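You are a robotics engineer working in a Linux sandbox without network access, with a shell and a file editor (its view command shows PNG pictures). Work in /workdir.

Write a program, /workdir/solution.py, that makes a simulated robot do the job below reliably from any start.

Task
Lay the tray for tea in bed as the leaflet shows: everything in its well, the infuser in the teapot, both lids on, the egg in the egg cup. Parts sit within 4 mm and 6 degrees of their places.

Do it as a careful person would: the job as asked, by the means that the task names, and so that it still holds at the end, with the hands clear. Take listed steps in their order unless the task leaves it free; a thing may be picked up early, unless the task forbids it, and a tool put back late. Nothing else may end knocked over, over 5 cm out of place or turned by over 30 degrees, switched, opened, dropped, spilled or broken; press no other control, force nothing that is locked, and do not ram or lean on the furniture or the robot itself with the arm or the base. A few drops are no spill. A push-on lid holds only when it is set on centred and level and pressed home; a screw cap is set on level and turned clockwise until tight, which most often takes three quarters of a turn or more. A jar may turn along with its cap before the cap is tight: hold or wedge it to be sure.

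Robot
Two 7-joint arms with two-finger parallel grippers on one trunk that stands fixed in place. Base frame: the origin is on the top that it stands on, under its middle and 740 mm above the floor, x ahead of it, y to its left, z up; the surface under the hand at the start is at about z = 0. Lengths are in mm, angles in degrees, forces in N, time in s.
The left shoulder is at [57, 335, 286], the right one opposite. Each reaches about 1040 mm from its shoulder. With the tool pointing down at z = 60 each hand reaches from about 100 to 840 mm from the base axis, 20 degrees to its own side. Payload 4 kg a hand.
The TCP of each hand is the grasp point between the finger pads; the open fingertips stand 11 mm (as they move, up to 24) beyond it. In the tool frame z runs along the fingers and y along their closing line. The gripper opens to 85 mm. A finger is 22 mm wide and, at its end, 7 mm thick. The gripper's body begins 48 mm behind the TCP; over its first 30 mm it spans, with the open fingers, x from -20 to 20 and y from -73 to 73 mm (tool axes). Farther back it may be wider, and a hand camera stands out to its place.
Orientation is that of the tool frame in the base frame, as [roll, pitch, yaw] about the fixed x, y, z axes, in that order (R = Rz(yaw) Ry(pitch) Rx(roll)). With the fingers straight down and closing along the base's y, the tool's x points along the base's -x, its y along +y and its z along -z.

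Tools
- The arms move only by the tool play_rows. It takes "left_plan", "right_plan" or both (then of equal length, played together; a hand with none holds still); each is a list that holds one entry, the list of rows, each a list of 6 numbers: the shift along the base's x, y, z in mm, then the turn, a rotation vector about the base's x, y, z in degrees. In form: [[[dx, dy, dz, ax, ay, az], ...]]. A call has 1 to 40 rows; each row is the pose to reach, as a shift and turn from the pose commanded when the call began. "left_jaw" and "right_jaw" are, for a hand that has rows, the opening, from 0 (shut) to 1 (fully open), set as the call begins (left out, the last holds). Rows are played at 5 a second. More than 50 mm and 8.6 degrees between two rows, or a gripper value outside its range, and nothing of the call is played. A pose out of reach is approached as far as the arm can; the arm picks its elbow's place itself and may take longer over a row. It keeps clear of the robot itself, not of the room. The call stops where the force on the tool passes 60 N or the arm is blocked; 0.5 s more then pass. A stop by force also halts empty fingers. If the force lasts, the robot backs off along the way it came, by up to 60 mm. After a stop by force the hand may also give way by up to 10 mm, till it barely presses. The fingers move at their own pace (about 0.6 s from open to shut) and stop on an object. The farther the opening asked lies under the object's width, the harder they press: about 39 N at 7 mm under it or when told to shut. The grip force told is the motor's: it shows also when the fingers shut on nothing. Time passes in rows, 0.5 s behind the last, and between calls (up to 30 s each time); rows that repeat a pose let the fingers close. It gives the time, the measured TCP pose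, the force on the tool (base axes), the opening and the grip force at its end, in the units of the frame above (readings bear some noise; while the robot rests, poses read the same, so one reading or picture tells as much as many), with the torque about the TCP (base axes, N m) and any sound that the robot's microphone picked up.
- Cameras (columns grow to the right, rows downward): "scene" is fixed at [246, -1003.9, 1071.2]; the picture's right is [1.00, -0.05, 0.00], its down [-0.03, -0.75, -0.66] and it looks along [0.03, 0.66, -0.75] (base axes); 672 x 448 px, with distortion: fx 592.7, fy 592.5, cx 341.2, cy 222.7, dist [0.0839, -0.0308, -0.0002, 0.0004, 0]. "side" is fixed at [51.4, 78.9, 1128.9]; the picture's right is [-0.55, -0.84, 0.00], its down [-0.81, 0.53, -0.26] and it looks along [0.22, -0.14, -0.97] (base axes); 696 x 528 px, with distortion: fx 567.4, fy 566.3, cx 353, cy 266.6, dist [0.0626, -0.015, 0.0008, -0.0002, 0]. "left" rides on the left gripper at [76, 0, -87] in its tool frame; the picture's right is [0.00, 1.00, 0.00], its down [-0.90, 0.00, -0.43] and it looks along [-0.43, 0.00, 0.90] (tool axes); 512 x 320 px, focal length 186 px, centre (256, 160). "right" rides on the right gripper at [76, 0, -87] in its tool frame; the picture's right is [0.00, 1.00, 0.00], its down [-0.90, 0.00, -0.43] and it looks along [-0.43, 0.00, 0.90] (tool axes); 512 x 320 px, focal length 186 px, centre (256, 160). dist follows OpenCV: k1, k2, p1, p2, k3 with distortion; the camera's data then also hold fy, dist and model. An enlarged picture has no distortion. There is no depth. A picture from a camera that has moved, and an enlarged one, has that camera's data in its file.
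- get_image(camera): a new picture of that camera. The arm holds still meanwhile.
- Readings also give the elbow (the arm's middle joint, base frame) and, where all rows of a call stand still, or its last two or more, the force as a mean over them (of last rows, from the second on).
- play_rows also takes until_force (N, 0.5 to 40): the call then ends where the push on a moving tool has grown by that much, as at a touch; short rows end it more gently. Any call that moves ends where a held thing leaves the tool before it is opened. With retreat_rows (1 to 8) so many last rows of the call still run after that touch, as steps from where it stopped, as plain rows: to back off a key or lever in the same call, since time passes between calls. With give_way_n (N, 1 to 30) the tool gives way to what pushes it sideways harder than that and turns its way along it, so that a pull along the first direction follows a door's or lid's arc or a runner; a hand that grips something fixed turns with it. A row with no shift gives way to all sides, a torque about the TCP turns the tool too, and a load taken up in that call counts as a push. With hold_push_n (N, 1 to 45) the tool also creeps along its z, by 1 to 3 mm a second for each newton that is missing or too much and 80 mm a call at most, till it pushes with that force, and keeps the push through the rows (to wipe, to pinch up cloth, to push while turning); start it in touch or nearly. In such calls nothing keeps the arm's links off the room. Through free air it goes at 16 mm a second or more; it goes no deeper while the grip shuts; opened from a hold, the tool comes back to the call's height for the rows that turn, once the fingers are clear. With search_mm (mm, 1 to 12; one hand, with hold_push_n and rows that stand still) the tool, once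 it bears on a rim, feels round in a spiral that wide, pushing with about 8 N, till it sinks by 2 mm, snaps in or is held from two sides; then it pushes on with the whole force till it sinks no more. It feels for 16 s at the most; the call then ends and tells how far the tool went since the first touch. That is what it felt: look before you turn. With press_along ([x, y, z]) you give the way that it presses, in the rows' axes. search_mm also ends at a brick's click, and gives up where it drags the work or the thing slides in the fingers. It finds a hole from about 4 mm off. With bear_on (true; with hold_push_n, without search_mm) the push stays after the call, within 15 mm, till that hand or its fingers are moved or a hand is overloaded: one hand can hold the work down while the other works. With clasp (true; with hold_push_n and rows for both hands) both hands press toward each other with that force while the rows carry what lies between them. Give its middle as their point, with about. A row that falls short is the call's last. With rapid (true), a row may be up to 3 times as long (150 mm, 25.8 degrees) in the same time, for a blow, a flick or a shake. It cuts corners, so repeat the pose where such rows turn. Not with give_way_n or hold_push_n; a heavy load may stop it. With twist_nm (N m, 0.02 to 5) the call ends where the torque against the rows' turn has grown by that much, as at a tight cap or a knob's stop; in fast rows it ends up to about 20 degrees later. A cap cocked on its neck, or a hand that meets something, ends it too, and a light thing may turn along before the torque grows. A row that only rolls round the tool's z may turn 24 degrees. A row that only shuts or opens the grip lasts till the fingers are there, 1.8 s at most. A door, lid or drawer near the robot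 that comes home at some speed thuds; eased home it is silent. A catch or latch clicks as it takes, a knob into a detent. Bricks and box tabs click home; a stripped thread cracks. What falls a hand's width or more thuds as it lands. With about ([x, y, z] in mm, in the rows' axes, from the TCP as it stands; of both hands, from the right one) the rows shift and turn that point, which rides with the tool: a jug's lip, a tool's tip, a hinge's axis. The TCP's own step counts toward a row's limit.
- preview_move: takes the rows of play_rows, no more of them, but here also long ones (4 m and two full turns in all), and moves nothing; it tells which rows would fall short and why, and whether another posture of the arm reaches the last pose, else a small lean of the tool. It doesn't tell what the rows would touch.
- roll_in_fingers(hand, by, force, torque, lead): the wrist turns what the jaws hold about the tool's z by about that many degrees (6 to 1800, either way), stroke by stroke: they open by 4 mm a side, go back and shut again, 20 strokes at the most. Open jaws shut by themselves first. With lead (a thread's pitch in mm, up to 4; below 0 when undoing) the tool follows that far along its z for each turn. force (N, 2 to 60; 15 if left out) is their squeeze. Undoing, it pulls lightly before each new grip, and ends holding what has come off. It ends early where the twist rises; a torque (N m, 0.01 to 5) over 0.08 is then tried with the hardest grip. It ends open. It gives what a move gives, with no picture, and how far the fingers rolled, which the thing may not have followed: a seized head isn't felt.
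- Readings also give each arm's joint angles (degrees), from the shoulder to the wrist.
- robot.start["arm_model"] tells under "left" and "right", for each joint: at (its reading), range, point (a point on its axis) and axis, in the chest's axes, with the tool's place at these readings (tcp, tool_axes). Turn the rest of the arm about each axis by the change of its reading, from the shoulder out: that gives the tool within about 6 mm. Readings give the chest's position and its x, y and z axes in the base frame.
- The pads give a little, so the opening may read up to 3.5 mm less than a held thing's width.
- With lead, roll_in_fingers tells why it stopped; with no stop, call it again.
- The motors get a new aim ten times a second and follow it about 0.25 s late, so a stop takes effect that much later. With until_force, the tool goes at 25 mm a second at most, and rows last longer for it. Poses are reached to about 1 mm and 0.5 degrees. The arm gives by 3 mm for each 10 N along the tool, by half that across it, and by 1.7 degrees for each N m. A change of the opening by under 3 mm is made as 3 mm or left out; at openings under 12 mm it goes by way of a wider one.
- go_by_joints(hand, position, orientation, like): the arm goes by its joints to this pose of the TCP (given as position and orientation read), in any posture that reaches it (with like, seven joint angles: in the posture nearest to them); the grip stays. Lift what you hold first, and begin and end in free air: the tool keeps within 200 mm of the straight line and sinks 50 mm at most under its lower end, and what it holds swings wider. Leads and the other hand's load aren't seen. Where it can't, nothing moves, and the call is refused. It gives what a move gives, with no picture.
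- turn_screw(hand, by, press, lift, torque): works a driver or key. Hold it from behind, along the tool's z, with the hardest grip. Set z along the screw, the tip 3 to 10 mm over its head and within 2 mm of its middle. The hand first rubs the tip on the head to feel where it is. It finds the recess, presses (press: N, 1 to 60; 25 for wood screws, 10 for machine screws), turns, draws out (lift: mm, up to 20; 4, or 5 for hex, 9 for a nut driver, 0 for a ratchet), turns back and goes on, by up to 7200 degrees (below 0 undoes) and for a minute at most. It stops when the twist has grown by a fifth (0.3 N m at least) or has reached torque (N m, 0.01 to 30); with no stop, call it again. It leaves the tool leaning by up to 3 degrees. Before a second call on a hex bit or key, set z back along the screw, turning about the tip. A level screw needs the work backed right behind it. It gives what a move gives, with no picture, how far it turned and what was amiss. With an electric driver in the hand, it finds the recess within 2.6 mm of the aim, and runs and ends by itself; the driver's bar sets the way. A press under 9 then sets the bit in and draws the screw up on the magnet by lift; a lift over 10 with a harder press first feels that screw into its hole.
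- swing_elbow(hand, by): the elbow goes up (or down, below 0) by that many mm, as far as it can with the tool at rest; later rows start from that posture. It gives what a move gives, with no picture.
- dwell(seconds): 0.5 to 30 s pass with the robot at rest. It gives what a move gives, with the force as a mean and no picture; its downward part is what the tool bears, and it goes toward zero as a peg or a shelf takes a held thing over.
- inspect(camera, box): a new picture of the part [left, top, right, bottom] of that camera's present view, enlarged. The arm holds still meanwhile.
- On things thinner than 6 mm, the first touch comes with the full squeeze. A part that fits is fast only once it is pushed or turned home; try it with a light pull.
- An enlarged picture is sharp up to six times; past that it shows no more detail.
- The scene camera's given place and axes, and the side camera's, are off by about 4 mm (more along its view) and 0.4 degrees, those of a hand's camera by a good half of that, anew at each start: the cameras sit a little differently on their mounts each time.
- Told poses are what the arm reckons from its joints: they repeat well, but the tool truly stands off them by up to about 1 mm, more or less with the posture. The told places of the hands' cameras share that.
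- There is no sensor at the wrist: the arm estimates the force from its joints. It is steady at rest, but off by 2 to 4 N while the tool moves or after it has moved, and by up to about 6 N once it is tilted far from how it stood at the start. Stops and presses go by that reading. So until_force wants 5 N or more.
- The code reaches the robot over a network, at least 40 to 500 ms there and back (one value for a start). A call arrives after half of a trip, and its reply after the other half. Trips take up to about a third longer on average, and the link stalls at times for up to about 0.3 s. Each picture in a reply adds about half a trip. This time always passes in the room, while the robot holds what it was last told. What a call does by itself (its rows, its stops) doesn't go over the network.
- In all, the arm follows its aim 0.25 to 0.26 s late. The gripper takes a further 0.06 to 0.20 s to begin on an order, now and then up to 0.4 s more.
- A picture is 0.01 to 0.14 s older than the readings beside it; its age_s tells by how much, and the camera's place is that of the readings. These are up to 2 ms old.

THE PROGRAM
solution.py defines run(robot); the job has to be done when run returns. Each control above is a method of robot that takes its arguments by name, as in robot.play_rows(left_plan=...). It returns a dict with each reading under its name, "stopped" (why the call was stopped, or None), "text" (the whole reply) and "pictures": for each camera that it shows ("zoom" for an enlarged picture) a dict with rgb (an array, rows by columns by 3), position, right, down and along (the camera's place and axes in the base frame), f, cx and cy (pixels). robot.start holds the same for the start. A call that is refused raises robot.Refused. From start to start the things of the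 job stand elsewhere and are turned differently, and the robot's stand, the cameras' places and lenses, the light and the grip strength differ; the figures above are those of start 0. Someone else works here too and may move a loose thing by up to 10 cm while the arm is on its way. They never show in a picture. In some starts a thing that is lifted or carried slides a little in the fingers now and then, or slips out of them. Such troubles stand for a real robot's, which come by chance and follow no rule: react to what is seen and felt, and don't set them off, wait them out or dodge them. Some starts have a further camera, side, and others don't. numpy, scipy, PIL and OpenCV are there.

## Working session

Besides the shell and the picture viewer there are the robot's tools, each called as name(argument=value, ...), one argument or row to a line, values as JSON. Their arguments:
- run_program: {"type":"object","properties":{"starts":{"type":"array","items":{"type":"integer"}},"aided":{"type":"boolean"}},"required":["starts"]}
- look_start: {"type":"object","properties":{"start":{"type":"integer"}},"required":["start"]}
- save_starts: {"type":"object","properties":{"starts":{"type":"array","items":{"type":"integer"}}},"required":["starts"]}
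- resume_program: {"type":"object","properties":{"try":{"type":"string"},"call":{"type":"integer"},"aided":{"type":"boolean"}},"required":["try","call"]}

Start 0 reads:
time: 0.0
left_position: [534.2, 294.2, 240.6]
left_orientation: [180.0, 0.0, 179.9]
left_contact_force: [0.0, 0.0, 0.0]
left_ft_torque: [0.0, 0.0, 0.0]
left_gripper_width: 85.3
left_grasp_force: 0.1
left_joint angles: [-32.5, 42.6, -68.7, 84.2, 39.8, 80.2, 142.3]
left_elbow: [291.8, 488.0, 599.0]
right_position: [439.1, -136.2, 305.4]
right_orientation: [-179.9, 0.1, 179.9]
right_contact_force: [0.0, 0.0, 0.0]
right_ft_torque: [0.0, 0.0, 0.0]
right_gripper_width: 85.3
right_grasp_force: 0.0
right_joint angles: [1.7, 20.3, -35.9, 86.1, 12.2, 77.4, 141.4]
right_elbow: [203.1, -331.9, 682.1]
chest position: [-0.1, 0.1, 285.7]
chest axes: [[1.0, -0.0004, 0.0], [0.0004, 1.0, 0.0], [0.0, 0.0, 1.0]]
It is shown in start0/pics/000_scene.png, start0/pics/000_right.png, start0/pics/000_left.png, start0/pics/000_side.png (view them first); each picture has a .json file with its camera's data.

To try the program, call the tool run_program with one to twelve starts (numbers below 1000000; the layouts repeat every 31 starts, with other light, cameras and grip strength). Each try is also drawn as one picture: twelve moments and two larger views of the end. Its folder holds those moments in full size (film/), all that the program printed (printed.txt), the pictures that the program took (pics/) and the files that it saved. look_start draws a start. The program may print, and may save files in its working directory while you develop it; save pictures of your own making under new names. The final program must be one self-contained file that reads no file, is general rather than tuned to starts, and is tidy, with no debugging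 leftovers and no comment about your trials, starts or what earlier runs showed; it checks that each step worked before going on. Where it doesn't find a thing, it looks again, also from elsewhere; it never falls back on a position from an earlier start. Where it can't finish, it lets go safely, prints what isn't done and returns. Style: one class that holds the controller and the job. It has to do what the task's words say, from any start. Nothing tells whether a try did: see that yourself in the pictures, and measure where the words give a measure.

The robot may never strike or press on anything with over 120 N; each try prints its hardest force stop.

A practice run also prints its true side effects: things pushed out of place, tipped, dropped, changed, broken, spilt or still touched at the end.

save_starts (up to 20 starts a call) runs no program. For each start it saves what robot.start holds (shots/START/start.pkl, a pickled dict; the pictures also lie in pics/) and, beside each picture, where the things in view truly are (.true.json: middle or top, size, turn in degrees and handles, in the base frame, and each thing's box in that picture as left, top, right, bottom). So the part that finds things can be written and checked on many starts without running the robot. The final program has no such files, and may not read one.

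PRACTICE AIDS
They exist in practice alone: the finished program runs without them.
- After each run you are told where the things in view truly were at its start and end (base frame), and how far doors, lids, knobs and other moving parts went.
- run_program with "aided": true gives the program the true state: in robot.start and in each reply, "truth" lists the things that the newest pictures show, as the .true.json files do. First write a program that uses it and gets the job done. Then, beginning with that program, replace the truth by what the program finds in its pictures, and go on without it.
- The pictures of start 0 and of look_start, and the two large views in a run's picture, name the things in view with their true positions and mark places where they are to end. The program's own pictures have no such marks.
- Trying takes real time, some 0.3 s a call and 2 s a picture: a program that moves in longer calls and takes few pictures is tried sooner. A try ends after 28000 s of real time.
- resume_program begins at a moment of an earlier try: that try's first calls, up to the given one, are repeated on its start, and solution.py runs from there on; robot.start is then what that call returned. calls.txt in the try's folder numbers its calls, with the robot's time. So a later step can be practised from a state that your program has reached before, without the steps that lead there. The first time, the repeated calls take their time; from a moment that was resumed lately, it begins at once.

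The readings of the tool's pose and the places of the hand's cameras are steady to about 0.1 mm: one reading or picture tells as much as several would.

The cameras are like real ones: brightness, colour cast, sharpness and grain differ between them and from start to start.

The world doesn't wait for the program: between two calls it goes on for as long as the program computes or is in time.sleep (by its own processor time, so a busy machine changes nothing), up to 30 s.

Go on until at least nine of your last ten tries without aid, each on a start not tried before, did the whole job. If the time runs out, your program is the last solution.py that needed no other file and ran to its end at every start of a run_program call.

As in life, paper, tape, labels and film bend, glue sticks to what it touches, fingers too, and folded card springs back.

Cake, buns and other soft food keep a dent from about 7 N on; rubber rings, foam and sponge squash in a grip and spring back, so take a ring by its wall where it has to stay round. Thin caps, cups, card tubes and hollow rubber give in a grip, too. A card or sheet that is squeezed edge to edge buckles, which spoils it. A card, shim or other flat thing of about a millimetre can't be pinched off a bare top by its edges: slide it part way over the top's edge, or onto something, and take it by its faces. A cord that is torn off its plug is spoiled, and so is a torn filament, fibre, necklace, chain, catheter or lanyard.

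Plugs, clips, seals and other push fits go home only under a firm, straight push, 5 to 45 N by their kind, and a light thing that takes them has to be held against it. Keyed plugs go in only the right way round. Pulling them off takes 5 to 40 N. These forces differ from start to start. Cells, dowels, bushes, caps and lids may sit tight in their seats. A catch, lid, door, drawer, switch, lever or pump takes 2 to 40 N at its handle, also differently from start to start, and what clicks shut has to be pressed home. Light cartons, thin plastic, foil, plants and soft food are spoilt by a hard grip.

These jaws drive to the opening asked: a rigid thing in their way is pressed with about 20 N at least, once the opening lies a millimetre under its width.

```bash
cd /workdir; ls -laR . | head -50; for f in start0/pics/*.json; do echo $f; cat $f; echo; done; nproc; free -g; python3 -V; pip list 2>/dev/null
```

```text
.:
total 16
drwxr-xr-x  4 agent agent 4096 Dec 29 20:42 .
drwxr-xr-x 22 root  root  4096 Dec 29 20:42 ..
drwxr-xr-x  2 agent agent 4096 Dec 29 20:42 pics
drwxr-xr-x  3 agent agent 4096 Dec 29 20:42 start0

./pics:
total 8
drwxr-xr-x 2 agent agent 4096 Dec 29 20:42 .
drwxr-xr-x 4 agent agent 4096 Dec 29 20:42 ..

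./start0:
total 12
drwxr-xr-x 3 agent agent 4096 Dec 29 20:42 .
drwxr-xr-x 4 agent agent 4096 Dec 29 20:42 ..
drwxr-xr-x 2 agent agent 4096 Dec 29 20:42 pics

./start0/pics:
total 1536
drwxr-xr-x 2 agent agent   4096 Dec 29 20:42 .
drwxr-xr-x 3 agent agent   4096 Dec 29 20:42 ..
-rw-r--r-- 1 agent agent    192 Jan  1  1970 000_left.json
-rw-r--r-- 1 agent agent 231051 Jan  1  1970 000_left.png
-rw-r--r-- 1 agent agent    195 Jan  1  1970 000_right.json
-rw-r--r-- 1 agent agent 271878 Jan  1  1970 000_right.png
-rw-r--r-- 1 agent agent    277 Jan  1  1970 000_scene.json
-rw-r--r-- 1 agent agent 471372 Jan  1  1970 000_scene.png
-rw-r--r-- 1 agent agent    273 Jan  1  1970 000_side.json
-rw-r--r-- 1 agent agent 563149 Jan  1  1970 000_side.png
start0/pics/000_left.json
{"position": [458.5, 293.6, 327.3], "right": [0.0023, 1.0, -0.0029], "down": [0.9019, -0.0009, 0.432], "along": [0.432, -0.0037, -0.9019], "f": 185.5, "cx": 256.0, "cy": 160.0, "age_s": 0.121}
start0/pics/000_right.json
{"position": [363.2, -136.6, 392.0], "right": [0.0033, 1.0, -0.0029], "down": [0.9013, -0.0017, 0.4332], "along": [0.4332, -0.0041, -0.9013], "f": 185.5, "cx": 256.0, "cy": 160.0, "age_s": 0.123}
start0/pics/000_scene.json
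{"position": [246.0, -1003.9, 1071.2], "right": [0.9989, -0.0459, 0.0], "down": [-0.0344, -0.7486, -0.6622], "along": [0.0304, 0.6615, -0.7493], "f": 592.7, "cx": 341.2, "cy": 222.7, "fy": 592.5, "dist": [0.0839, -0.0308, -0.0002, 0.0004, 0], "model": "radial", "age_s": 0.104}
start0/pics/000_side.json
{"position": [51.4, 78.9, 1128.9], "right": [-0.5474, -0.8369, 0.0], "down": [-0.8081, 0.5286, -0.2599], "along": [0.2175, -0.1423, -0.9656], "f": 567.4, "cx": 353.0, "cy": 266.6, "fy": 566.3, "dist": [0.0626, -0.015, 0.0008, -0.0002, 0], "model": "radial", "age_s": 0.126}
2
               total        used        free      shared  buff/cache   available
Mem:               3           0           3           0           0           3
Swap:              0           0           0
Python 3.13.15
```

View /workdir/start0/pics/000_scene.png

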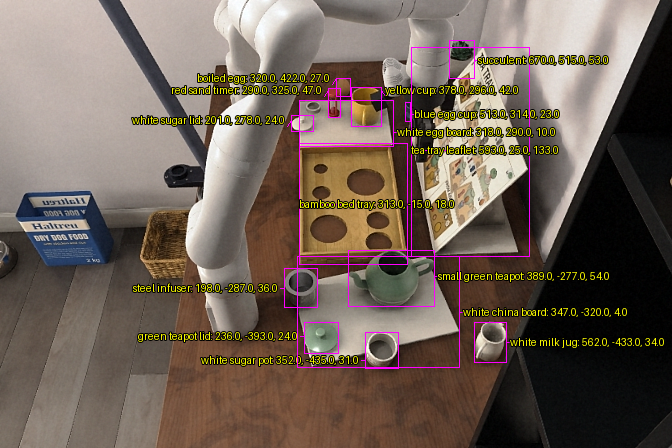

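View /workdir/start0/pics/000_side.png

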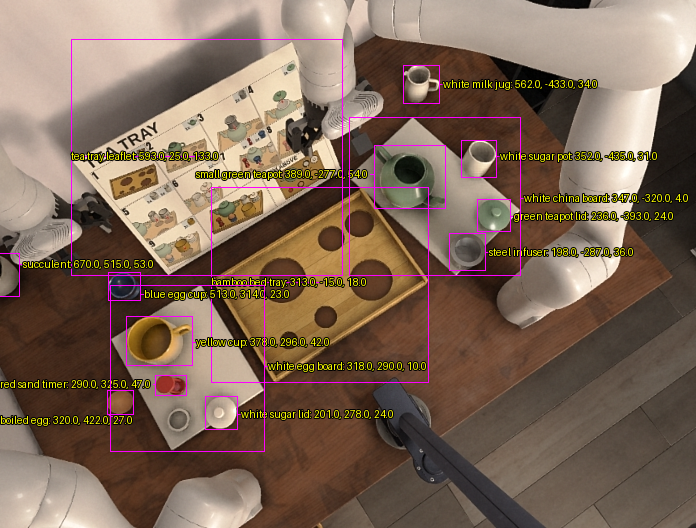

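View /workdir/start0/pics/000_left.png

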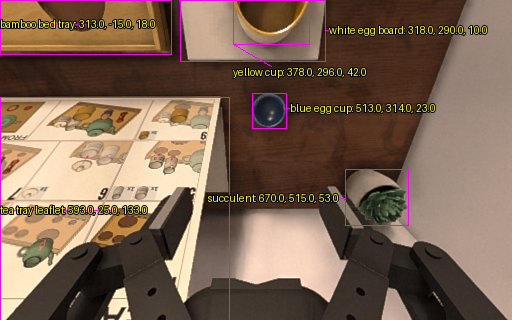

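View /workdir/start0/pics/000_right.png

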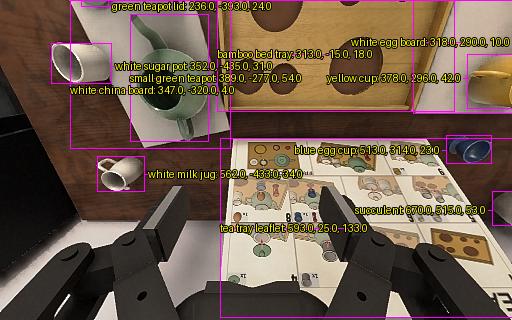

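save_starts(
  starts=[0,1,2,3,4,5,6,7,8,9,10,11,12,13,14,15,16,17,18,19],
)

```text
shots/0: start.pkl, pics/000_scene.true.json, pics/000_right.true.json, pics/000_left.true.json, pics/000_side.true.json
shots/1: start.pkl, pics/000_scene.true.json, pics/000_right.true.json, pics/000_left.true.json, pics/000_side.true.json
shots/2: start.pkl, pics/000_scene.true.json, pics/000_right.true.json, pics/000_left.true.json, pics/000_side.true.json
shots/3: start.pkl, pics/000_scene.true.json, pics/000_right.true.json, pics/000_left.true.json, pics/000_side.true.json
shots/4: start.pkl, pics/000_scene.true.json, pics/000_right.true.json, pics/000_left.true.json, pics/000_side.true.json
shots/5: start.pkl, pics/000_scene.true.json, pics/000_right.true.json, pics/000_left.true.json, pics/000_side.true.json
shots/6: start.pkl, pics/000_scene.true.json, pics/000_right.true.json, pics/000_left.true.json, pics/000_side.true.json
shots/7: start.pkl, pics/000_scene.true.json, pics/000_right.true.json, pics/000_left.true.json, pics/000_side.true.json
shots/8: start.pkl, pics/000_scene.true.json, pics/000_right.true.json, pics/000_left.true.json, pics/000_side.true.json
shots/9: start.pkl, pics/000_scene.true.json, pics/000_right.true.json, pics/000_left.true.json, pics/000_side.true.json
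shots/10: start.pkl, pics/000_scene.true.json, pics/000_right.true.json, pics/000_left.true.json, pics/000_side.true.json
shots/11: start.pkl, pics/000_scene.true.json, pics/000_right.true.json, pics/000_left.true.json, pics/000_side.true.json
shots/12: start.pkl, pics/000_scene.true.json, pics/000_right.true.json, pics/000_left.true.json, pics/000_side.true.json
shots/13: start.pkl, pics/000_scene.true.json, pics/000_right.true.json, pics/000_left.true.json, pics/000_side.true.json
shots/14: start.pkl, pics/000_scene.true.json, pics/000_right.true.json, pics/000_left.true.json, pics/000_side.true.json
shots/15: start.pkl, pics/000_scene.true.json, pics/000_right.true.json, pics/000_left.true.json, pics/000_side.true.json
shots/16: start.pkl, pics/000_scene.true.json, pics/000_right.true.json, pics/000_left.true.json, pics/000_side.true.json
shots/17: start.pkl, pics/000_scene.true.json, pics/000_right.true.json, pics/000_left.true.json, pics/000_side.true.json
shots/18: start.pkl, pics/000_scene.true.json, pics/000_right.true.json, pics/000_left.true.json, pics/000_side.true.json
shots/19: start.pkl, pics/000_scene.true.json, pics/000_right.true.json, pics/000_left.true.json, pics/000_side.true.json
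```

save_starts(
  starts=[20,21,22,23,24,25,26,27,28,29,30,31,32,33,34,35,36,37,38,39],
)

```text
shots/20: start.pkl, pics/000_scene.true.json, pics/000_right.true.json, pics/000_left.true.json, pics/000_side.true.json
shots/21: start.pkl, pics/000_scene.true.json, pics/000_right.true.json, pics/000_left.true.json, pics/000_side.true.json
shots/22: start.pkl, pics/000_scene.true.json, pics/000_right.true.json, pics/000_left.true.json, pics/000_side.true.json
shots/23: start.pkl, pics/000_scene.true.json, pics/000_right.true.json, pics/000_left.true.json, pics/000_side.true.json
shots/24: start.pkl, pics/000_scene.true.json, pics/000_right.true.json, pics/000_left.true.json, pics/000_side.true.json
shots/25: start.pkl, pics/000_scene.true.json, pics/000_right.true.json, pics/000_left.true.json, pics/000_side.true.json
shots/26: start.pkl, pics/000_scene.true.json, pics/000_right.true.json, pics/000_left.true.json, pics/000_side.true.json
shots/27: start.pkl, pics/000_scene.true.json, pics/000_right.true.json, pics/000_left.true.json, pics/000_side.true.json
shots/28: start.pkl, pics/000_scene.true.json, pics/000_right.true.json, pics/000_left.true.json, pics/000_side.true.json
shots/29: start.pkl, pics/000_scene.true.json, pics/000_right.true.json, pics/000_left.true.json, pics/000_side.true.json
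shots/30: start.pkl, pics/000_scene.true.json, pics/000_right.true.json, pics/000_left.true.json, pics/000_side.true.json
shots/31: start.pkl, pics/000_scene.true.json, pics/000_right.true.json, pics/000_left.true.json, pics/000_side.true.json
shots/32: start.pkl, pics/000_scene.true.json, pics/000_right.true.json, pics/000_left.true.json, pics/000_side.true.json
shots/33: start.pkl, pics/000_scene.true.json, pics/000_right.true.json, pics/000_left.true.json, pics/000_side.true.json
shots/34: start.pkl, pics/000_scene.true.json, pics/000_right.true.json, pics/000_left.true.json, pics/000_side.true.json
shots/35: start.pkl, pics/000_scene.true.json, pics/000_right.true.json, pics/000_left.true.json, pics/000_side.true.json
shots/36: start.pkl, pics/000_scene.true.json, pics/000_right.true.json, pics/000_left.true.json, pics/000_side.true.json
shots/37: start.pkl, pics/000_scene.true.json, pics/000_right.true.json, pics/000_left.true.json, pics/000_side.true.json
shots/38: start.pkl, pics/000_scene.true.json, pics/000_right.true.json, pics/000_left.true.json, pics/000_side.true.json
shots/39: start.pkl, pics/000_scene.true.json, pics/000_right.true.json, pics/000_left.true.json, pics/000_side.true.json
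```

```bash
cd /workdir; ls -R shots/0; cat shots/0/pics/000_scene.true.json; echo; python3 -c "
import pickle
s=pickle.load(open('shots/0/start.pkl','rb'))
for k,v in s.items():
    if k=='pictures':
        for c,p in v.items(): print(c,{a:(b if a!='rgb' else b.shape) for a,b in p.items()})
    else: print(k,':',v)
import cv2,scipy,numpy,PIL
print(cv2.__version__,scipy.__version__,numpy.__version__,PIL.__version__)
"; python3 -c "import matplotlib" ; python3 -c "import numba"; python3 -c "import torch"; which gcc g++
```

```text
shots/0:
pics
start.pkl

shots/0/pics:
000_left.json
000_left.png
000_left.true.json
000_right.json
000_right.png
000_right.true.json
000_scene.json
000_scene.png
000_scene.true.json
000_side.json
000_side.png
000_side.true.json
{"time_s": 0.0, "things": [{"name": "bamboo bed tray", "centre": [313.0, -15.0, 18.0], "size": [360.0, 240.0, 36.0], "yaw": -90.0, "tilt": 0, "foot_top_z": [0.0, 36.0], "box": [299, 143, 407, 264]}, {"name": "small green teapot", "centre": [389.0, -277.0, 54.0], "size": [188.0, 112.0, 92.0], "yaw": 12.0, "tilt": 0, "foot_top_z": [8.0, 100.0], "box": [348, 250, 434, 306]}, {"name": "yellow cup", "centre": [378.0, 296.0, 42.0], "size": [84.0, 113.0, 68.0], "yaw": 170.0, "tilt": 0, "foot_top_z": [8.0, 76.0], "box": [351, 87, 381, 126]}, {"name": "white milk jug", "centre": [562.0, -433.0, 34.0], "size": [52.0, 80.0, 68.0], "yaw": 135.0, "tilt": 0, "foot_top_z": [0.0, 68.0], "box": [474, 322, 506, 362]}, {"name": "white sugar pot", "centre": [352.0, -435.0, 31.0], "size": [58.0, 58.0, 50.0], "yaw": -21.0, "tilt": 13, "foot_top_z": [-3.0, 64.0], "box": [365, 332, 398, 368]}, {"name": "blue egg cup", "centre": [513.0, 314.0, 23.0], "size": [52.0, 50.0, 45.0], "yaw": 54.0, "tilt": 0, "foot_top_z": [0.0, 45.0], "box": [405, 102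, 410, 121]}, {"name": "red sand timer", "centre": [290.0, 325.0, 47.0], "size": [32.0, 31.0, 78.0], "yaw": 56.0, "tilt": 0, "foot_top_z": [8.0, 86.0], "box": [328, 88, 340, 117]}, {"name": "steel infuser", "centre": [198.0, -287.0, 36.0], "size": [68.0, 66.0, 55.0], "yaw": -129.0, "tilt": 0, "foot_top_z": [8.0, 63.0], "box": [284, 268, 317, 307]}, {"name": "green teapot lid", "centre": [236.0, -393.0, 24.0], "size": [68.0, 68.0, 31.0], "yaw": -165.0, "tilt": 0, "foot_top_z": [8.0, 39.0], "box": [304, 322, 338, 353]}, {"name": "white sugar lid", "centre": [201.0, 278.0, 24.0], "size": [58.0, 58.0, 31.0], "yaw": 72.0, "tilt": 0, "foot_top_z": [8.0, 39.0], "box": [291, 115, 313, 131]}, {"name": "boiled egg", "centre": [320.0, 422.0, 27.0], "size": [42.0, 40.0, 54.0], "yaw": 114.0, "tilt": 0, "foot_top_z": [0.0, 54.0], "box": [336, 78, 350, 96]}, {"name": "tea tray leaflet", "centre": [593.0, 25.0, 133.0], "size": [420.0, 193.0, 265.0], "yaw": -90.0, "tilt": 0, "foot_top_z": [0.0, 265.0], "box": [411, 47, 529, 256]}, {"name": "white egg board", "centre": [318.0, 290.0, 10.0], "size": [200.0, 250.0, 20.0], "yaw": -90.0, "tilt": 0, "foot_top_z": [0.0, 20.0], "box": [299, 100, 393, 146]}, {"name": "succulent", "centre": [670.0, 515.0, 53.0], "size": [84.0, 84.0, 105.0], "yaw": -160.0, "tilt": 0, "foot_top_z": [0.0, 105.0], "box": [449, 40, 474, 78]}, {"name": "white china board", "centre": [347.0, -320.0, 4.0], "size": [310.0, 200.0, 8.0], "yaw": 12.0, "tilt": 0, "foot_top_z": [0.0, 8.0], "box": [297, 256, 459, 367]}]}
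stopped : None
text : time: 0.0
left_position: [534.2, 294.2, 240.6]
left_orientation: [180.0, 0.0, 179.9]
left_contact_force: [0.0, 0.0, 0.0]
left_ft_torque: [0.0, 0.0, 0.0]
left_gripper_width: 85.3
left_grasp_force: 0.1
left_joint angles: [-32.5, 42.6, -68.7, 84.2, 39.8, 80.2, 142.3]
left_elbow: [291.8, 488.0, 599.0]
right_position: [439.1, -136.2, 305.4]
right_orientation: [-179.9, 0.1, 179.9]
right_contact_force: [0.0, 0.0, 0.0]
right_ft_torque: [0.0, 0.0, 0.0]
right_gripper_width: 85.3
right_grasp_force: 0.0
right_joint angles: [1.7, 20.3, -35.9, 86.1, 12.2, 77.4, 141.4]
right_elbow: [203.1, -331.9, 682.1]
chest position: [-0.1, 0.1, 285.7]
chest axes: [[1.0, -0.0004, 0.0], [0.0004, 1.0, 0.0], [0.0, 0.0, 1.0]]
time : 0.0
left_position : [534.2, 294.2, 240.6]
left_orientation : [180.0, 0.0, 179.9]
left_contact_force : [0.0, 0.0, 0.0]
left_ft_torque : [0.0, 0.0, 0.0]
left_gripper_width : 85.3
left_grasp_force : 0.1
left_joint angles : [-32.5, 42.6, -68.7, 84.2, 39.8, 80.2, 142.3]
left_elbow : [291.8, 488.0, 599.0]
right_position : [439.1, -136.2, 305.4]
right_orientation : [-179.9, 0.1, 179.9]
right_contact_force : [0.0, 0.0, 0.0]
right_ft_torque : [0.0, 0.0, 0.0]
right_gripper_width : 85.3
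right_grasp_force : 0.0
right_joint angles : [1.7, 20.3, -35.9, 86.1, 12.2, 77.4, 141.4]
right_elbow : [203.1, -331.9, 682.1]
chest position : [-0.1, 0.1, 285.7]
chest axes : [[1.0, -0.0004, 0.0], [0.0004, 1.0, 0.0], [0.0, 0.0, 1.0]]
scene {'position': array([  246. , -1003.9,  1071.2]), 'right': array([ 0.9989, -0.0459,  0.    ]), 'down': array([-0.0344, -0.7486, -0.6622]), 'along': array([ 0.0304,  0.6615, -0.7493]), 'f': 592.7, 'cx': 341.2, 'cy': 222.7, 'fy': 592.5, 'dist': array([ 0.0839, -0.0308, -0.0002,  0.0004,  0.    ]), 'model': 'radial', 'age_s': 0.104, 'rgb': (448, 672, 3)}
right {'position': array([ 363.2, -136.6,  392. ]), 'right': array([ 0.0033,  1.    , -0.0029]), 'down': array([ 0.9013, -0.0017,  0.4332]), 'along': array([ 0.4332, -0.0041, -0.9013]), 'f': 185.5, 'cx': 256.0, 'cy': 160.0, 'age_s': 0.123, 'rgb': (320, 512, 3)}
left {'position': array([458.5, 293.6, 327.3]), 'right': array([ 0.0023,  1.    , -0.0029]), 'down': array([ 9.019e-01, -9.000e-04,  4.320e-01]), 'along': array([ 0.432 , -0.0037, -0.9019]), 'f': 185.5, 'cx': 256.0, 'cy': 160.0, 'age_s': 0.121, 'rgb': (320, 512, 3)}
side {'position': array([  51.4,   78.9, 1128.9]), 'right': array([-0.5474, -0.8369,  0.    ]), 'down': array([-0.8081,  0.5286, -0.2599]), 'along': array([ 0.2175, -0.1423, -0.9656]), 'f': 567.4, 'cx': 353.0, 'cy': 266.6, 'fy': 566.3, 'dist': array([ 0.0626, -0.015 ,  0.0008, -0.0002,  0.    ]), 'model': 'radial', 'age_s': 0.126, 'rgb': (528, 696, 3)}
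arm_model : {'left': {'at': [-32.47, 42.63, -68.74, 84.22, 39.83, 80.16, 142.29], 'range': [[-175.0, 175.0], [-126.0, 126.0], [-175.0, 175.0], [2.0, 145.0], [-175.0, 175.0], [-117.0, 117.0], [-175.0, 175.0]], 'point': [[60.0, 330.0, -128.3], [57.1, 334.5, 0.0], [173.9, 416.4, 154.8], [291.7, 488.6, 313.6], [451.7, 358.6, 282.2], [534.1, 294.6, 264.1], [534.1, 294.3, 96.7]], 'axis': [[0.0, 0.0, -1.0], [-0.5368, 0.8437, 0.0], [0.5714, 0.3636, 0.7357], [0.3838, 0.674, -0.6312], [0.7792, -0.6032, -0.1702], [0.6121, 0.7908, -0.0001], [0.0004, -0.0005, -1.0]], 'slides': [False, False, False, False, False, False, False], 'tcp': [534.1, 294.3, -45.4], 'tool_axes': [[-1.0, 0.0006, -0.0004], [0.0006, 1.0, -0.0005], [0.0004, -0.0005, -1.0]]}, 'right': {'at': [1.69, 20.33, -35.92, 86.11, 12.16, 77.42, 141.37], 'range': [[-175.0, 175.0], [-126.0, 126.0], [-175.0, 175.0], [2.0, 145.0], [-175.0, 175.0], [-117.0, 117.0], [-175.0, 175.0]], 'point': [[60.0, -330.0, -128.3], [60.2, -335.4, 0.0], [133.4, -339.6, 197.3], [202.8, -332.4, 395.9], [358.3, -200.6, 351.9], [439.1, -136.0, 328.9], [439.3, -136.1, 161.5]], 'axis': [[0.0, 0.0, 1.0], [-0.0294, 0.9996, 0.0], [-0.3473, -0.0102, -0.9377], [-0.5737, 0.7933, 0.2038], [-0.7636, -0.6081, 0.2171], [-0.6232, 0.782, -0.0018], [-0.0018, 0.0009, 1.0]], 'slides': [False, False, False, False, False, False, False], 'tcp': [439.5, -136.2, 19.4], 'tool_axes': [[-1.0, 0.0014, -0.0018], [0.0014, 1.0, -0.0009], [0.0018, -0.0009, -1.0]]}}
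4.12.0 1.16.1 2.3.5 12.3.0Traceback (most recent call last):
  File "<string>", line 1, in <module>
    import matplotlib
ModuleNotFoundError: No module named 'matplotlib'
Traceback (most recent call last):
  File "<string>", line 1, in <module>
    import numba
ModuleNotFoundError: No module named 'numba'
Traceback (most recent call last):
  File "<string>", line 1, in <module>
    import torch
ModuleNotFoundError: No module named 'torch'
which: no gcc in (/usr/local/sbin:/usr/local/bin:/usr/sbin:/usr/bin:/sbin:/bin)
which: no g++ in (/usr/local/sbin:/usr/local/bin:/usr/sbin:/usr/bin:/sbin:/bin)
```

```bash
cd /workdir; mkdir -p dev out; cat > dev/sheet.py <<'E'
import pickle,sys,cv2,numpy as np
def load(s): return pickle.load(open(f'/workdir/shots/{s}/start.pkl','rb'))
cam=sys.argv[1]; ids=[int(a) for a in sys.argv[3:]]
ims=[]
for s in ids:
    im=load(s)['pictures'][cam]['rgb'][:,:,::-1].copy()
    can=np.zeros((540,720,3),np.uint8); h,w=im.shape[:2]
    if h>540 or w>720:
        k=min(540/h,720/w); im=cv2.resize(im,None,fx=k,fy=k); h,w=im.shape[:2]
    can[:h,:w]=im
    cv2.putText(can,str(s),(5,25),0,0.8,(0,255,255),2); ims.append(can)
while len(ims)%3: ims.append(np.zeros_like(ims[0]))
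cv2.imwrite(sys.argv[2],np.vstack([np.hstack(ims[i:i+3]) for i in range(0,len(ims),3)]))
E
python3 dev/sheet.py side out/a.png 0 1 2 3 4 5; python3 dev/sheet.py scene out/b.png 0 1 2 3 4 5
python3 - <<'E'
import json,pickle
for s in range(40):
    T={}
    for c in ['scene','side','left','right']:
        for t in json.load(open(f'/workdir/shots/{s}/pics/000_{c}.true.json'))['things']: T[t['name']]=t
    st=pickle.load(open(f'/workdir/shots/{s}/start.pkl','rb'))
    if s<6:
        print('---',s,st['left_position'],st['right_position'],st['chest position'])
        for n,t in T.items(): print('  ',n,t['centre'],t['size'],t['yaw'],t['tilt'],t['foot_top_z'],{k:v for k,v in t.items() if k not in('name','centre','size','yaw','tilt','foot_top_z','box')})
E
```

```text
--- 0 [534.2, 294.2, 240.6] [439.1, -136.2, 305.4] [-0.1, 0.1, 285.7]
   bamboo bed tray [313.0, -15.0, 18.0] [360.0, 240.0, 36.0] -90.0 0 [0.0, 36.0] {}
   small green teapot [389.0, -277.0, 54.0] [188.0, 112.0, 92.0] 12.0 0 [8.0, 100.0] {}
   yellow cup [378.0, 296.0, 42.0] [84.0, 113.0, 68.0] 170.0 0 [8.0, 76.0] {}
   white milk jug [562.0, -433.0, 34.0] [52.0, 80.0, 68.0] 135.0 0 [0.0, 68.0] {}
   white sugar pot [352.0, -435.0, 31.0] [58.0, 58.0, 50.0] -21.0 13 [-3.0, 64.0] {}
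   blue egg cup [513.0, 314.0, 23.0] [52.0, 50.0, 45.0] 54.0 0 [0.0, 45.0] {}
   red sand timer [290.0, 325.0, 47.0] [32.0, 31.0, 78.0] 56.0 0 [8.0, 86.0] {}
   steel infuser [198.0, -287.0, 36.0] [68.0, 66.0, 55.0] -129.0 0 [8.0, 63.0] {}
   green teapot lid [236.0, -393.0, 24.0] [68.0, 68.0, 31.0] -165.0 0 [8.0, 39.0] {}
   white sugar lid [201.0, 278.0, 24.0] [58.0, 58.0, 31.0] 72.0 0 [8.0, 39.0] {}
   boiled egg [320.0, 422.0, 27.0] [42.0, 40.0, 54.0] 114.0 0 [0.0, 54.0] {}
   tea tray leaflet [593.0, 25.0, 133.0] [420.0, 193.0, 265.0] -90.0 0 [0.0, 265.0] {}
   white egg board [318.0, 290.0, 10.0] [200.0, 250.0, 20.0] -90.0 0 [0.0, 20.0] {}
   succulent [670.0, 515.0, 53.0] [84.0, 84.0, 105.0] -160.0 0 [0.0, 105.0] {}
   white china board [347.0, -320.0, 4.0] [310.0, 200.0, 8.0] 12.0 0 [0.0, 8.0] {}
--- 1 [407.2, 213.3, 336.9] [484.7, -246.4, 279.9] [0.1, -0.3, 286.0]
   bamboo bed tray [313.0, -15.0, 18.0] [360.0, 240.0, 36.0] -90.0 0 [0.0, 36.0] {}
   small green teapot [385.0, -283.0, 54.0] [188.0, 112.0, 92.0] 13.0 0 [8.0, 100.0] {}
   yellow cup [403.0, 342.0, 42.0] [84.0, 113.0, 68.0] -46.0 0 [8.0, 76.0] {}
   white milk jug [201.0, -300.0, 42.0] [52.0, 80.0, 68.0] -152.0 0 [8.0, 76.0] {}
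   white sugar pot [493.0, -459.0, 25.0] [58.0, 58.0, 50.0] 41.0 0 [0.0, 50.0] {}
   blue egg cup [318.0, 230.0, 31.0] [52.0, 50.0, 45.0] 180.0 0 [8.0, 53.0] {}
   red sand timer [288.0, 295.0, 47.0] [32.0, 31.0, 78.0] 180.0 0 [8.0, 86.0] {}
   steel infuser [193.0, -444.0, 32.0] [68.0, 66.0, 55.0] -17.0 12 [-4.0, 69.0] {}
   green teapot lid [378.0, -521.0, 16.0] [68.0, 68.0, 31.0] 38.0 0 [0.0, 31.0] {}
   white sugar lid [238.0, 235.0, 24.0] [58.0, 58.0, 31.0] 180.0 0 [8.0, 39.0] {}
   boiled egg [259.0, 413.0, 27.0] [42.0, 40.0, 54.0] -73.0 0 [0.0, 54.0] {}
   tea tray leaflet [607.0, -57.0, 133.0] [420.0, 193.0, 265.0] -87.0 0 [0.0, 265.0] {}
   white china board [344.0, -327.0, 4.0] [310.0, 200.0, 8.0] 13.0 0 [0.0, 8.0] {}
   white egg board [318.0, 290.0, 10.0] [200.0, 250.0, 20.0] -90.0 0 [0.0, 20.0] {}
--- 2 [469.5, 273.9, 248.9] [445.0, -115.1, 282.8] [0.1, 0.1, 285.8]
   bamboo bed tray [313.0, -15.0, 18.0] [360.0, 240.0, 36.0] -90.0 0 [0.0, 36.0] {}
   small green teapot [389.0, -277.0, 54.0] [188.0, 112.0, 92.0] 12.0 0 [8.0, 100.0] {}
   yellow cup [391.0, 335.0, 42.0] [84.0, 113.0, 68.0] -95.0 0 [8.0, 76.0] {}
   white milk jug [500.0, -439.0, 34.0] [52.0, 80.0, 68.0] -6.0 0 [0.0, 68.0] {}
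   white sugar pot [228.0, -282.0, 33.0] [58.0, 58.0, 50.0] -75.0 0 [8.0, 58.0] {}
   blue egg cup [318.0, 230.0, 31.0] [52.0, 50.0, 45.0] 180.0 0 [8.0, 53.0] {}
   red sand timer [274.0, 337.0, 47.0] [32.0, 31.0, 78.0] -61.0 0 [8.0, 86.0] {}
   steel infuser [232.0, -378.0, 36.0] [68.0, 66.0, 55.0] -43.0 0 [8.0, 63.0] {}
   green teapot lid [202.0, -504.0, 16.0] [68.0, 68.0, 31.0] -14.0 0 [0.0, 31.0] {}
   white sugar lid [152.0, 415.0, 16.0] [58.0, 58.0, 31.0] -20.0 0 [0.0, 31.0] {}
   boiled egg [287.0, 425.0, 27.0] [42.0, 40.0, 54.0] -107.0 0 [0.0, 54.0] {}
   tea tray leaflet [610.0, -20.0, 133.0] [420.0, 193.0, 265.0] -92.0 0 [0.0, 265.0] {}
   white egg board [318.0, 290.0, 10.0] [200.0, 250.0, 20.0] -90.0 0 [0.0, 20.0] {}
   white china board [347.0, -320.0, 4.0] [310.0, 200.0, 8.0] 12.0 0 [0.0, 8.0] {}
   succulent [670.0, 515.0, 53.0] [84.0, 84.0, 105.0] -160.0 0 [0.0, 105.0] {}
--- 3 [510.1, 364.5, 259.0] [436.7, -143.6, 324.2] [0.2, -0.1, 285.8]
   bamboo bed tray [313.0, -15.0, 18.0] [360.0, 240.0, 36.0] -90.0 0 [0.0, 36.0] {}
   small green teapot [388.0, -278.0, 54.0] [188.0, 112.0, 92.0] 13.0 0 [8.0, 100.0] {}
   yellow cup [390.0, 300.0, 42.0] [84.0, 113.0, 68.0] 180.0 0 [8.0, 76.0] {}
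   white milk jug [382.0, -514.0, 34.0] [52.0, 80.0, 68.0] 13.0 0 [0.0, 68.0] {}
   white sugar pot [212.0, -316.0, 33.0] [58.0, 58.0, 50.0] 20.0 0 [8.0, 58.0] {}
   blue egg cup [552.0, 301.0, 23.0] [52.0, 50.0, 45.0] -118.0 0 [0.0, 45.0] {}
   red sand timer [294.0, 317.0, 47.0] [32.0, 31.0, 78.0] 147.0 0 [8.0, 86.0] {}
   steel infuser [134.0, -82.0, 28.0] [68.0, 66.0, 55.0] -76.0 0 [0.0, 55.0] {}
   green teapot lid [235.0, -438.0, 24.0] [68.0, 68.0, 31.0] 6.0 0 [8.0, 39.0] {}
   white sugar lid [207.0, 262.0, 24.0] [58.0, 58.0, 31.0] 169.0 0 [8.0, 39.0] {}
   boiled egg [289.0, 406.0, 27.0] [42.0, 40.0, 54.0] 94.0 0 [0.0, 54.0] {}
   succulent [670.0, 515.0, 53.0] [84.0, 84.0, 105.0] -160.0 0 [0.0, 105.0] {}
   tea tray leaflet [614.0, -23.0, 133.0] [420.0, 193.0, 265.0] -87.0 0 [0.0, 265.0] {}
   white egg board [318.0, 290.0, 10.0] [200.0, 250.0, 20.0] -90.0 0 [0.0, 20.0] {}
   white china board [347.0, -322.0, 4.0] [310.0, 200.0, 8.0] 13.0 0 [0.0, 8.0] {}
--- 4 [424.1, 176.6, 348.9] [483.2, -249.6, 244.7] [0.1, 0.1, 285.6]
   bamboo bed tray [346.0, -11.0, 18.0] [360.0, 240.0, 36.0] -90.0 0 [0.0, 36.0] {}
   small green teapot [386.0, -287.0, 54.0] [188.0, 112.0, 92.0] 9.0 0 [8.0, 100.0] {}
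   yellow cup [390.0, 300.0, 42.0] [84.0, 113.0, 68.0] 180.0 0 [8.0, 76.0] {}
   white milk jug [611.0, -391.0, 34.0] [52.0, 80.0, 68.0] -156.0 0 [0.0, 68.0] {}
   white sugar pot [374.0, -512.0, 25.0] [58.0, 58.0, 50.0] -178.0 0 [0.0, 50.0] {}
   blue egg cup [318.0, 230.0, 31.0] [52.0, 50.0, 45.0] 180.0 0 [8.0, 53.0] {}
   red sand timer [299.0, 310.0, 47.0] [32.0, 31.0, 78.0] -113.0 0 [8.0, 86.0] {}
   steel infuser [123.0, -128.0, 28.0] [68.0, 66.0, 55.0] 159.0 0 [0.0, 55.0] {}
   green teapot lid [245.0, -456.0, 21.0] [68.0, 68.0, 31.0] -31.0 16 [-8.0, 49.0] {}
   white sugar lid [238.0, 235.0, 24.0] [58.0, 58.0, 31.0] 180.0 0 [8.0, 39.0] {}
   boiled egg [292.0, 463.0, 19.0] [42.0, 40.0, 54.0] -99.0 98 [-4.0, 43.0] {}
   white china board [342.0, -328.0, 4.0] [310.0, 200.0, 8.0] 9.0 0 [0.0, 8.0] {}
   tea tray leaflet [602.0, -23.0, 133.0] [420.0, 193.0, 265.0] -90.0 0 [0.0, 265.0] {}
   white egg board [318.0, 290.0, 10.0] [200.0, 250.0, 20.0] -90.0 0 [0.0, 20.0] {}
--- 5 [433.6, 152.3, 292.3] [450.6, -303.1, 297.0] [-0.0, 0.1, 285.8]
   bamboo bed tray [331.0, -58.0, 18.0] [360.0, 240.0, 36.0] -89.0 0 [0.0, 36.0] {}
   small green teapot [389.0, -332.0, 54.0] [188.0, 112.0, 92.0] 15.0 0 [8.0, 100.0] {}
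   yellow cup [390.0, 250.0, 42.0] [84.0, 113.0, 68.0] 180.0 0 [8.0, 76.0] {}
   white milk jug [626.0, -387.0, 34.0] [52.0, 80.0, 68.0] -86.0 0 [0.0, 68.0] {}
   white sugar pot [345.0, -530.0, 25.0] [58.0, 58.0, 50.0] -49.0 0 [0.0, 50.0] {}
   blue egg cup [364.0, 401.0, 23.0] [52.0, 50.0, 45.0] -2.0 0 [0.0, 45.0] {}
   red sand timer [288.0, 245.0, 47.0] [32.0, 31.0, 78.0] 180.0 0 [8.0, 86.0] {}
   steel infuser [555.0, -473.0, 28.0] [68.0, 66.0, 55.0] -163.0 0 [0.0, 55.0] {}
   green teapot lid [242.0, -492.0, 24.0] [68.0, 68.0, 31.0] -118.0 0 [8.0, 39.0] {}
   white sugar lid [264.0, 418.0, 16.0] [58.0, 58.0, 31.0] -47.0 0 [0.0, 31.0] {}
   boiled egg [152.0, 345.0, 27.0] [42.0, 40.0, 54.0] -111.0 0 [0.0, 54.0] {}
   tea tray leaflet [576.0, -28.0, 133.0] [420.0, 193.0, 265.0] -89.0 0 [0.0, 265.0] {}
   white china board [349.0, -377.0, 4.0] [310.0, 200.0, 8.0] 15.0 0 [0.0, 8.0] {}
   white egg board [318.0, 240.0, 10.0] [200.0, 250.0, 20.0] -90.0 0 [0.0, 20.0] {}
```

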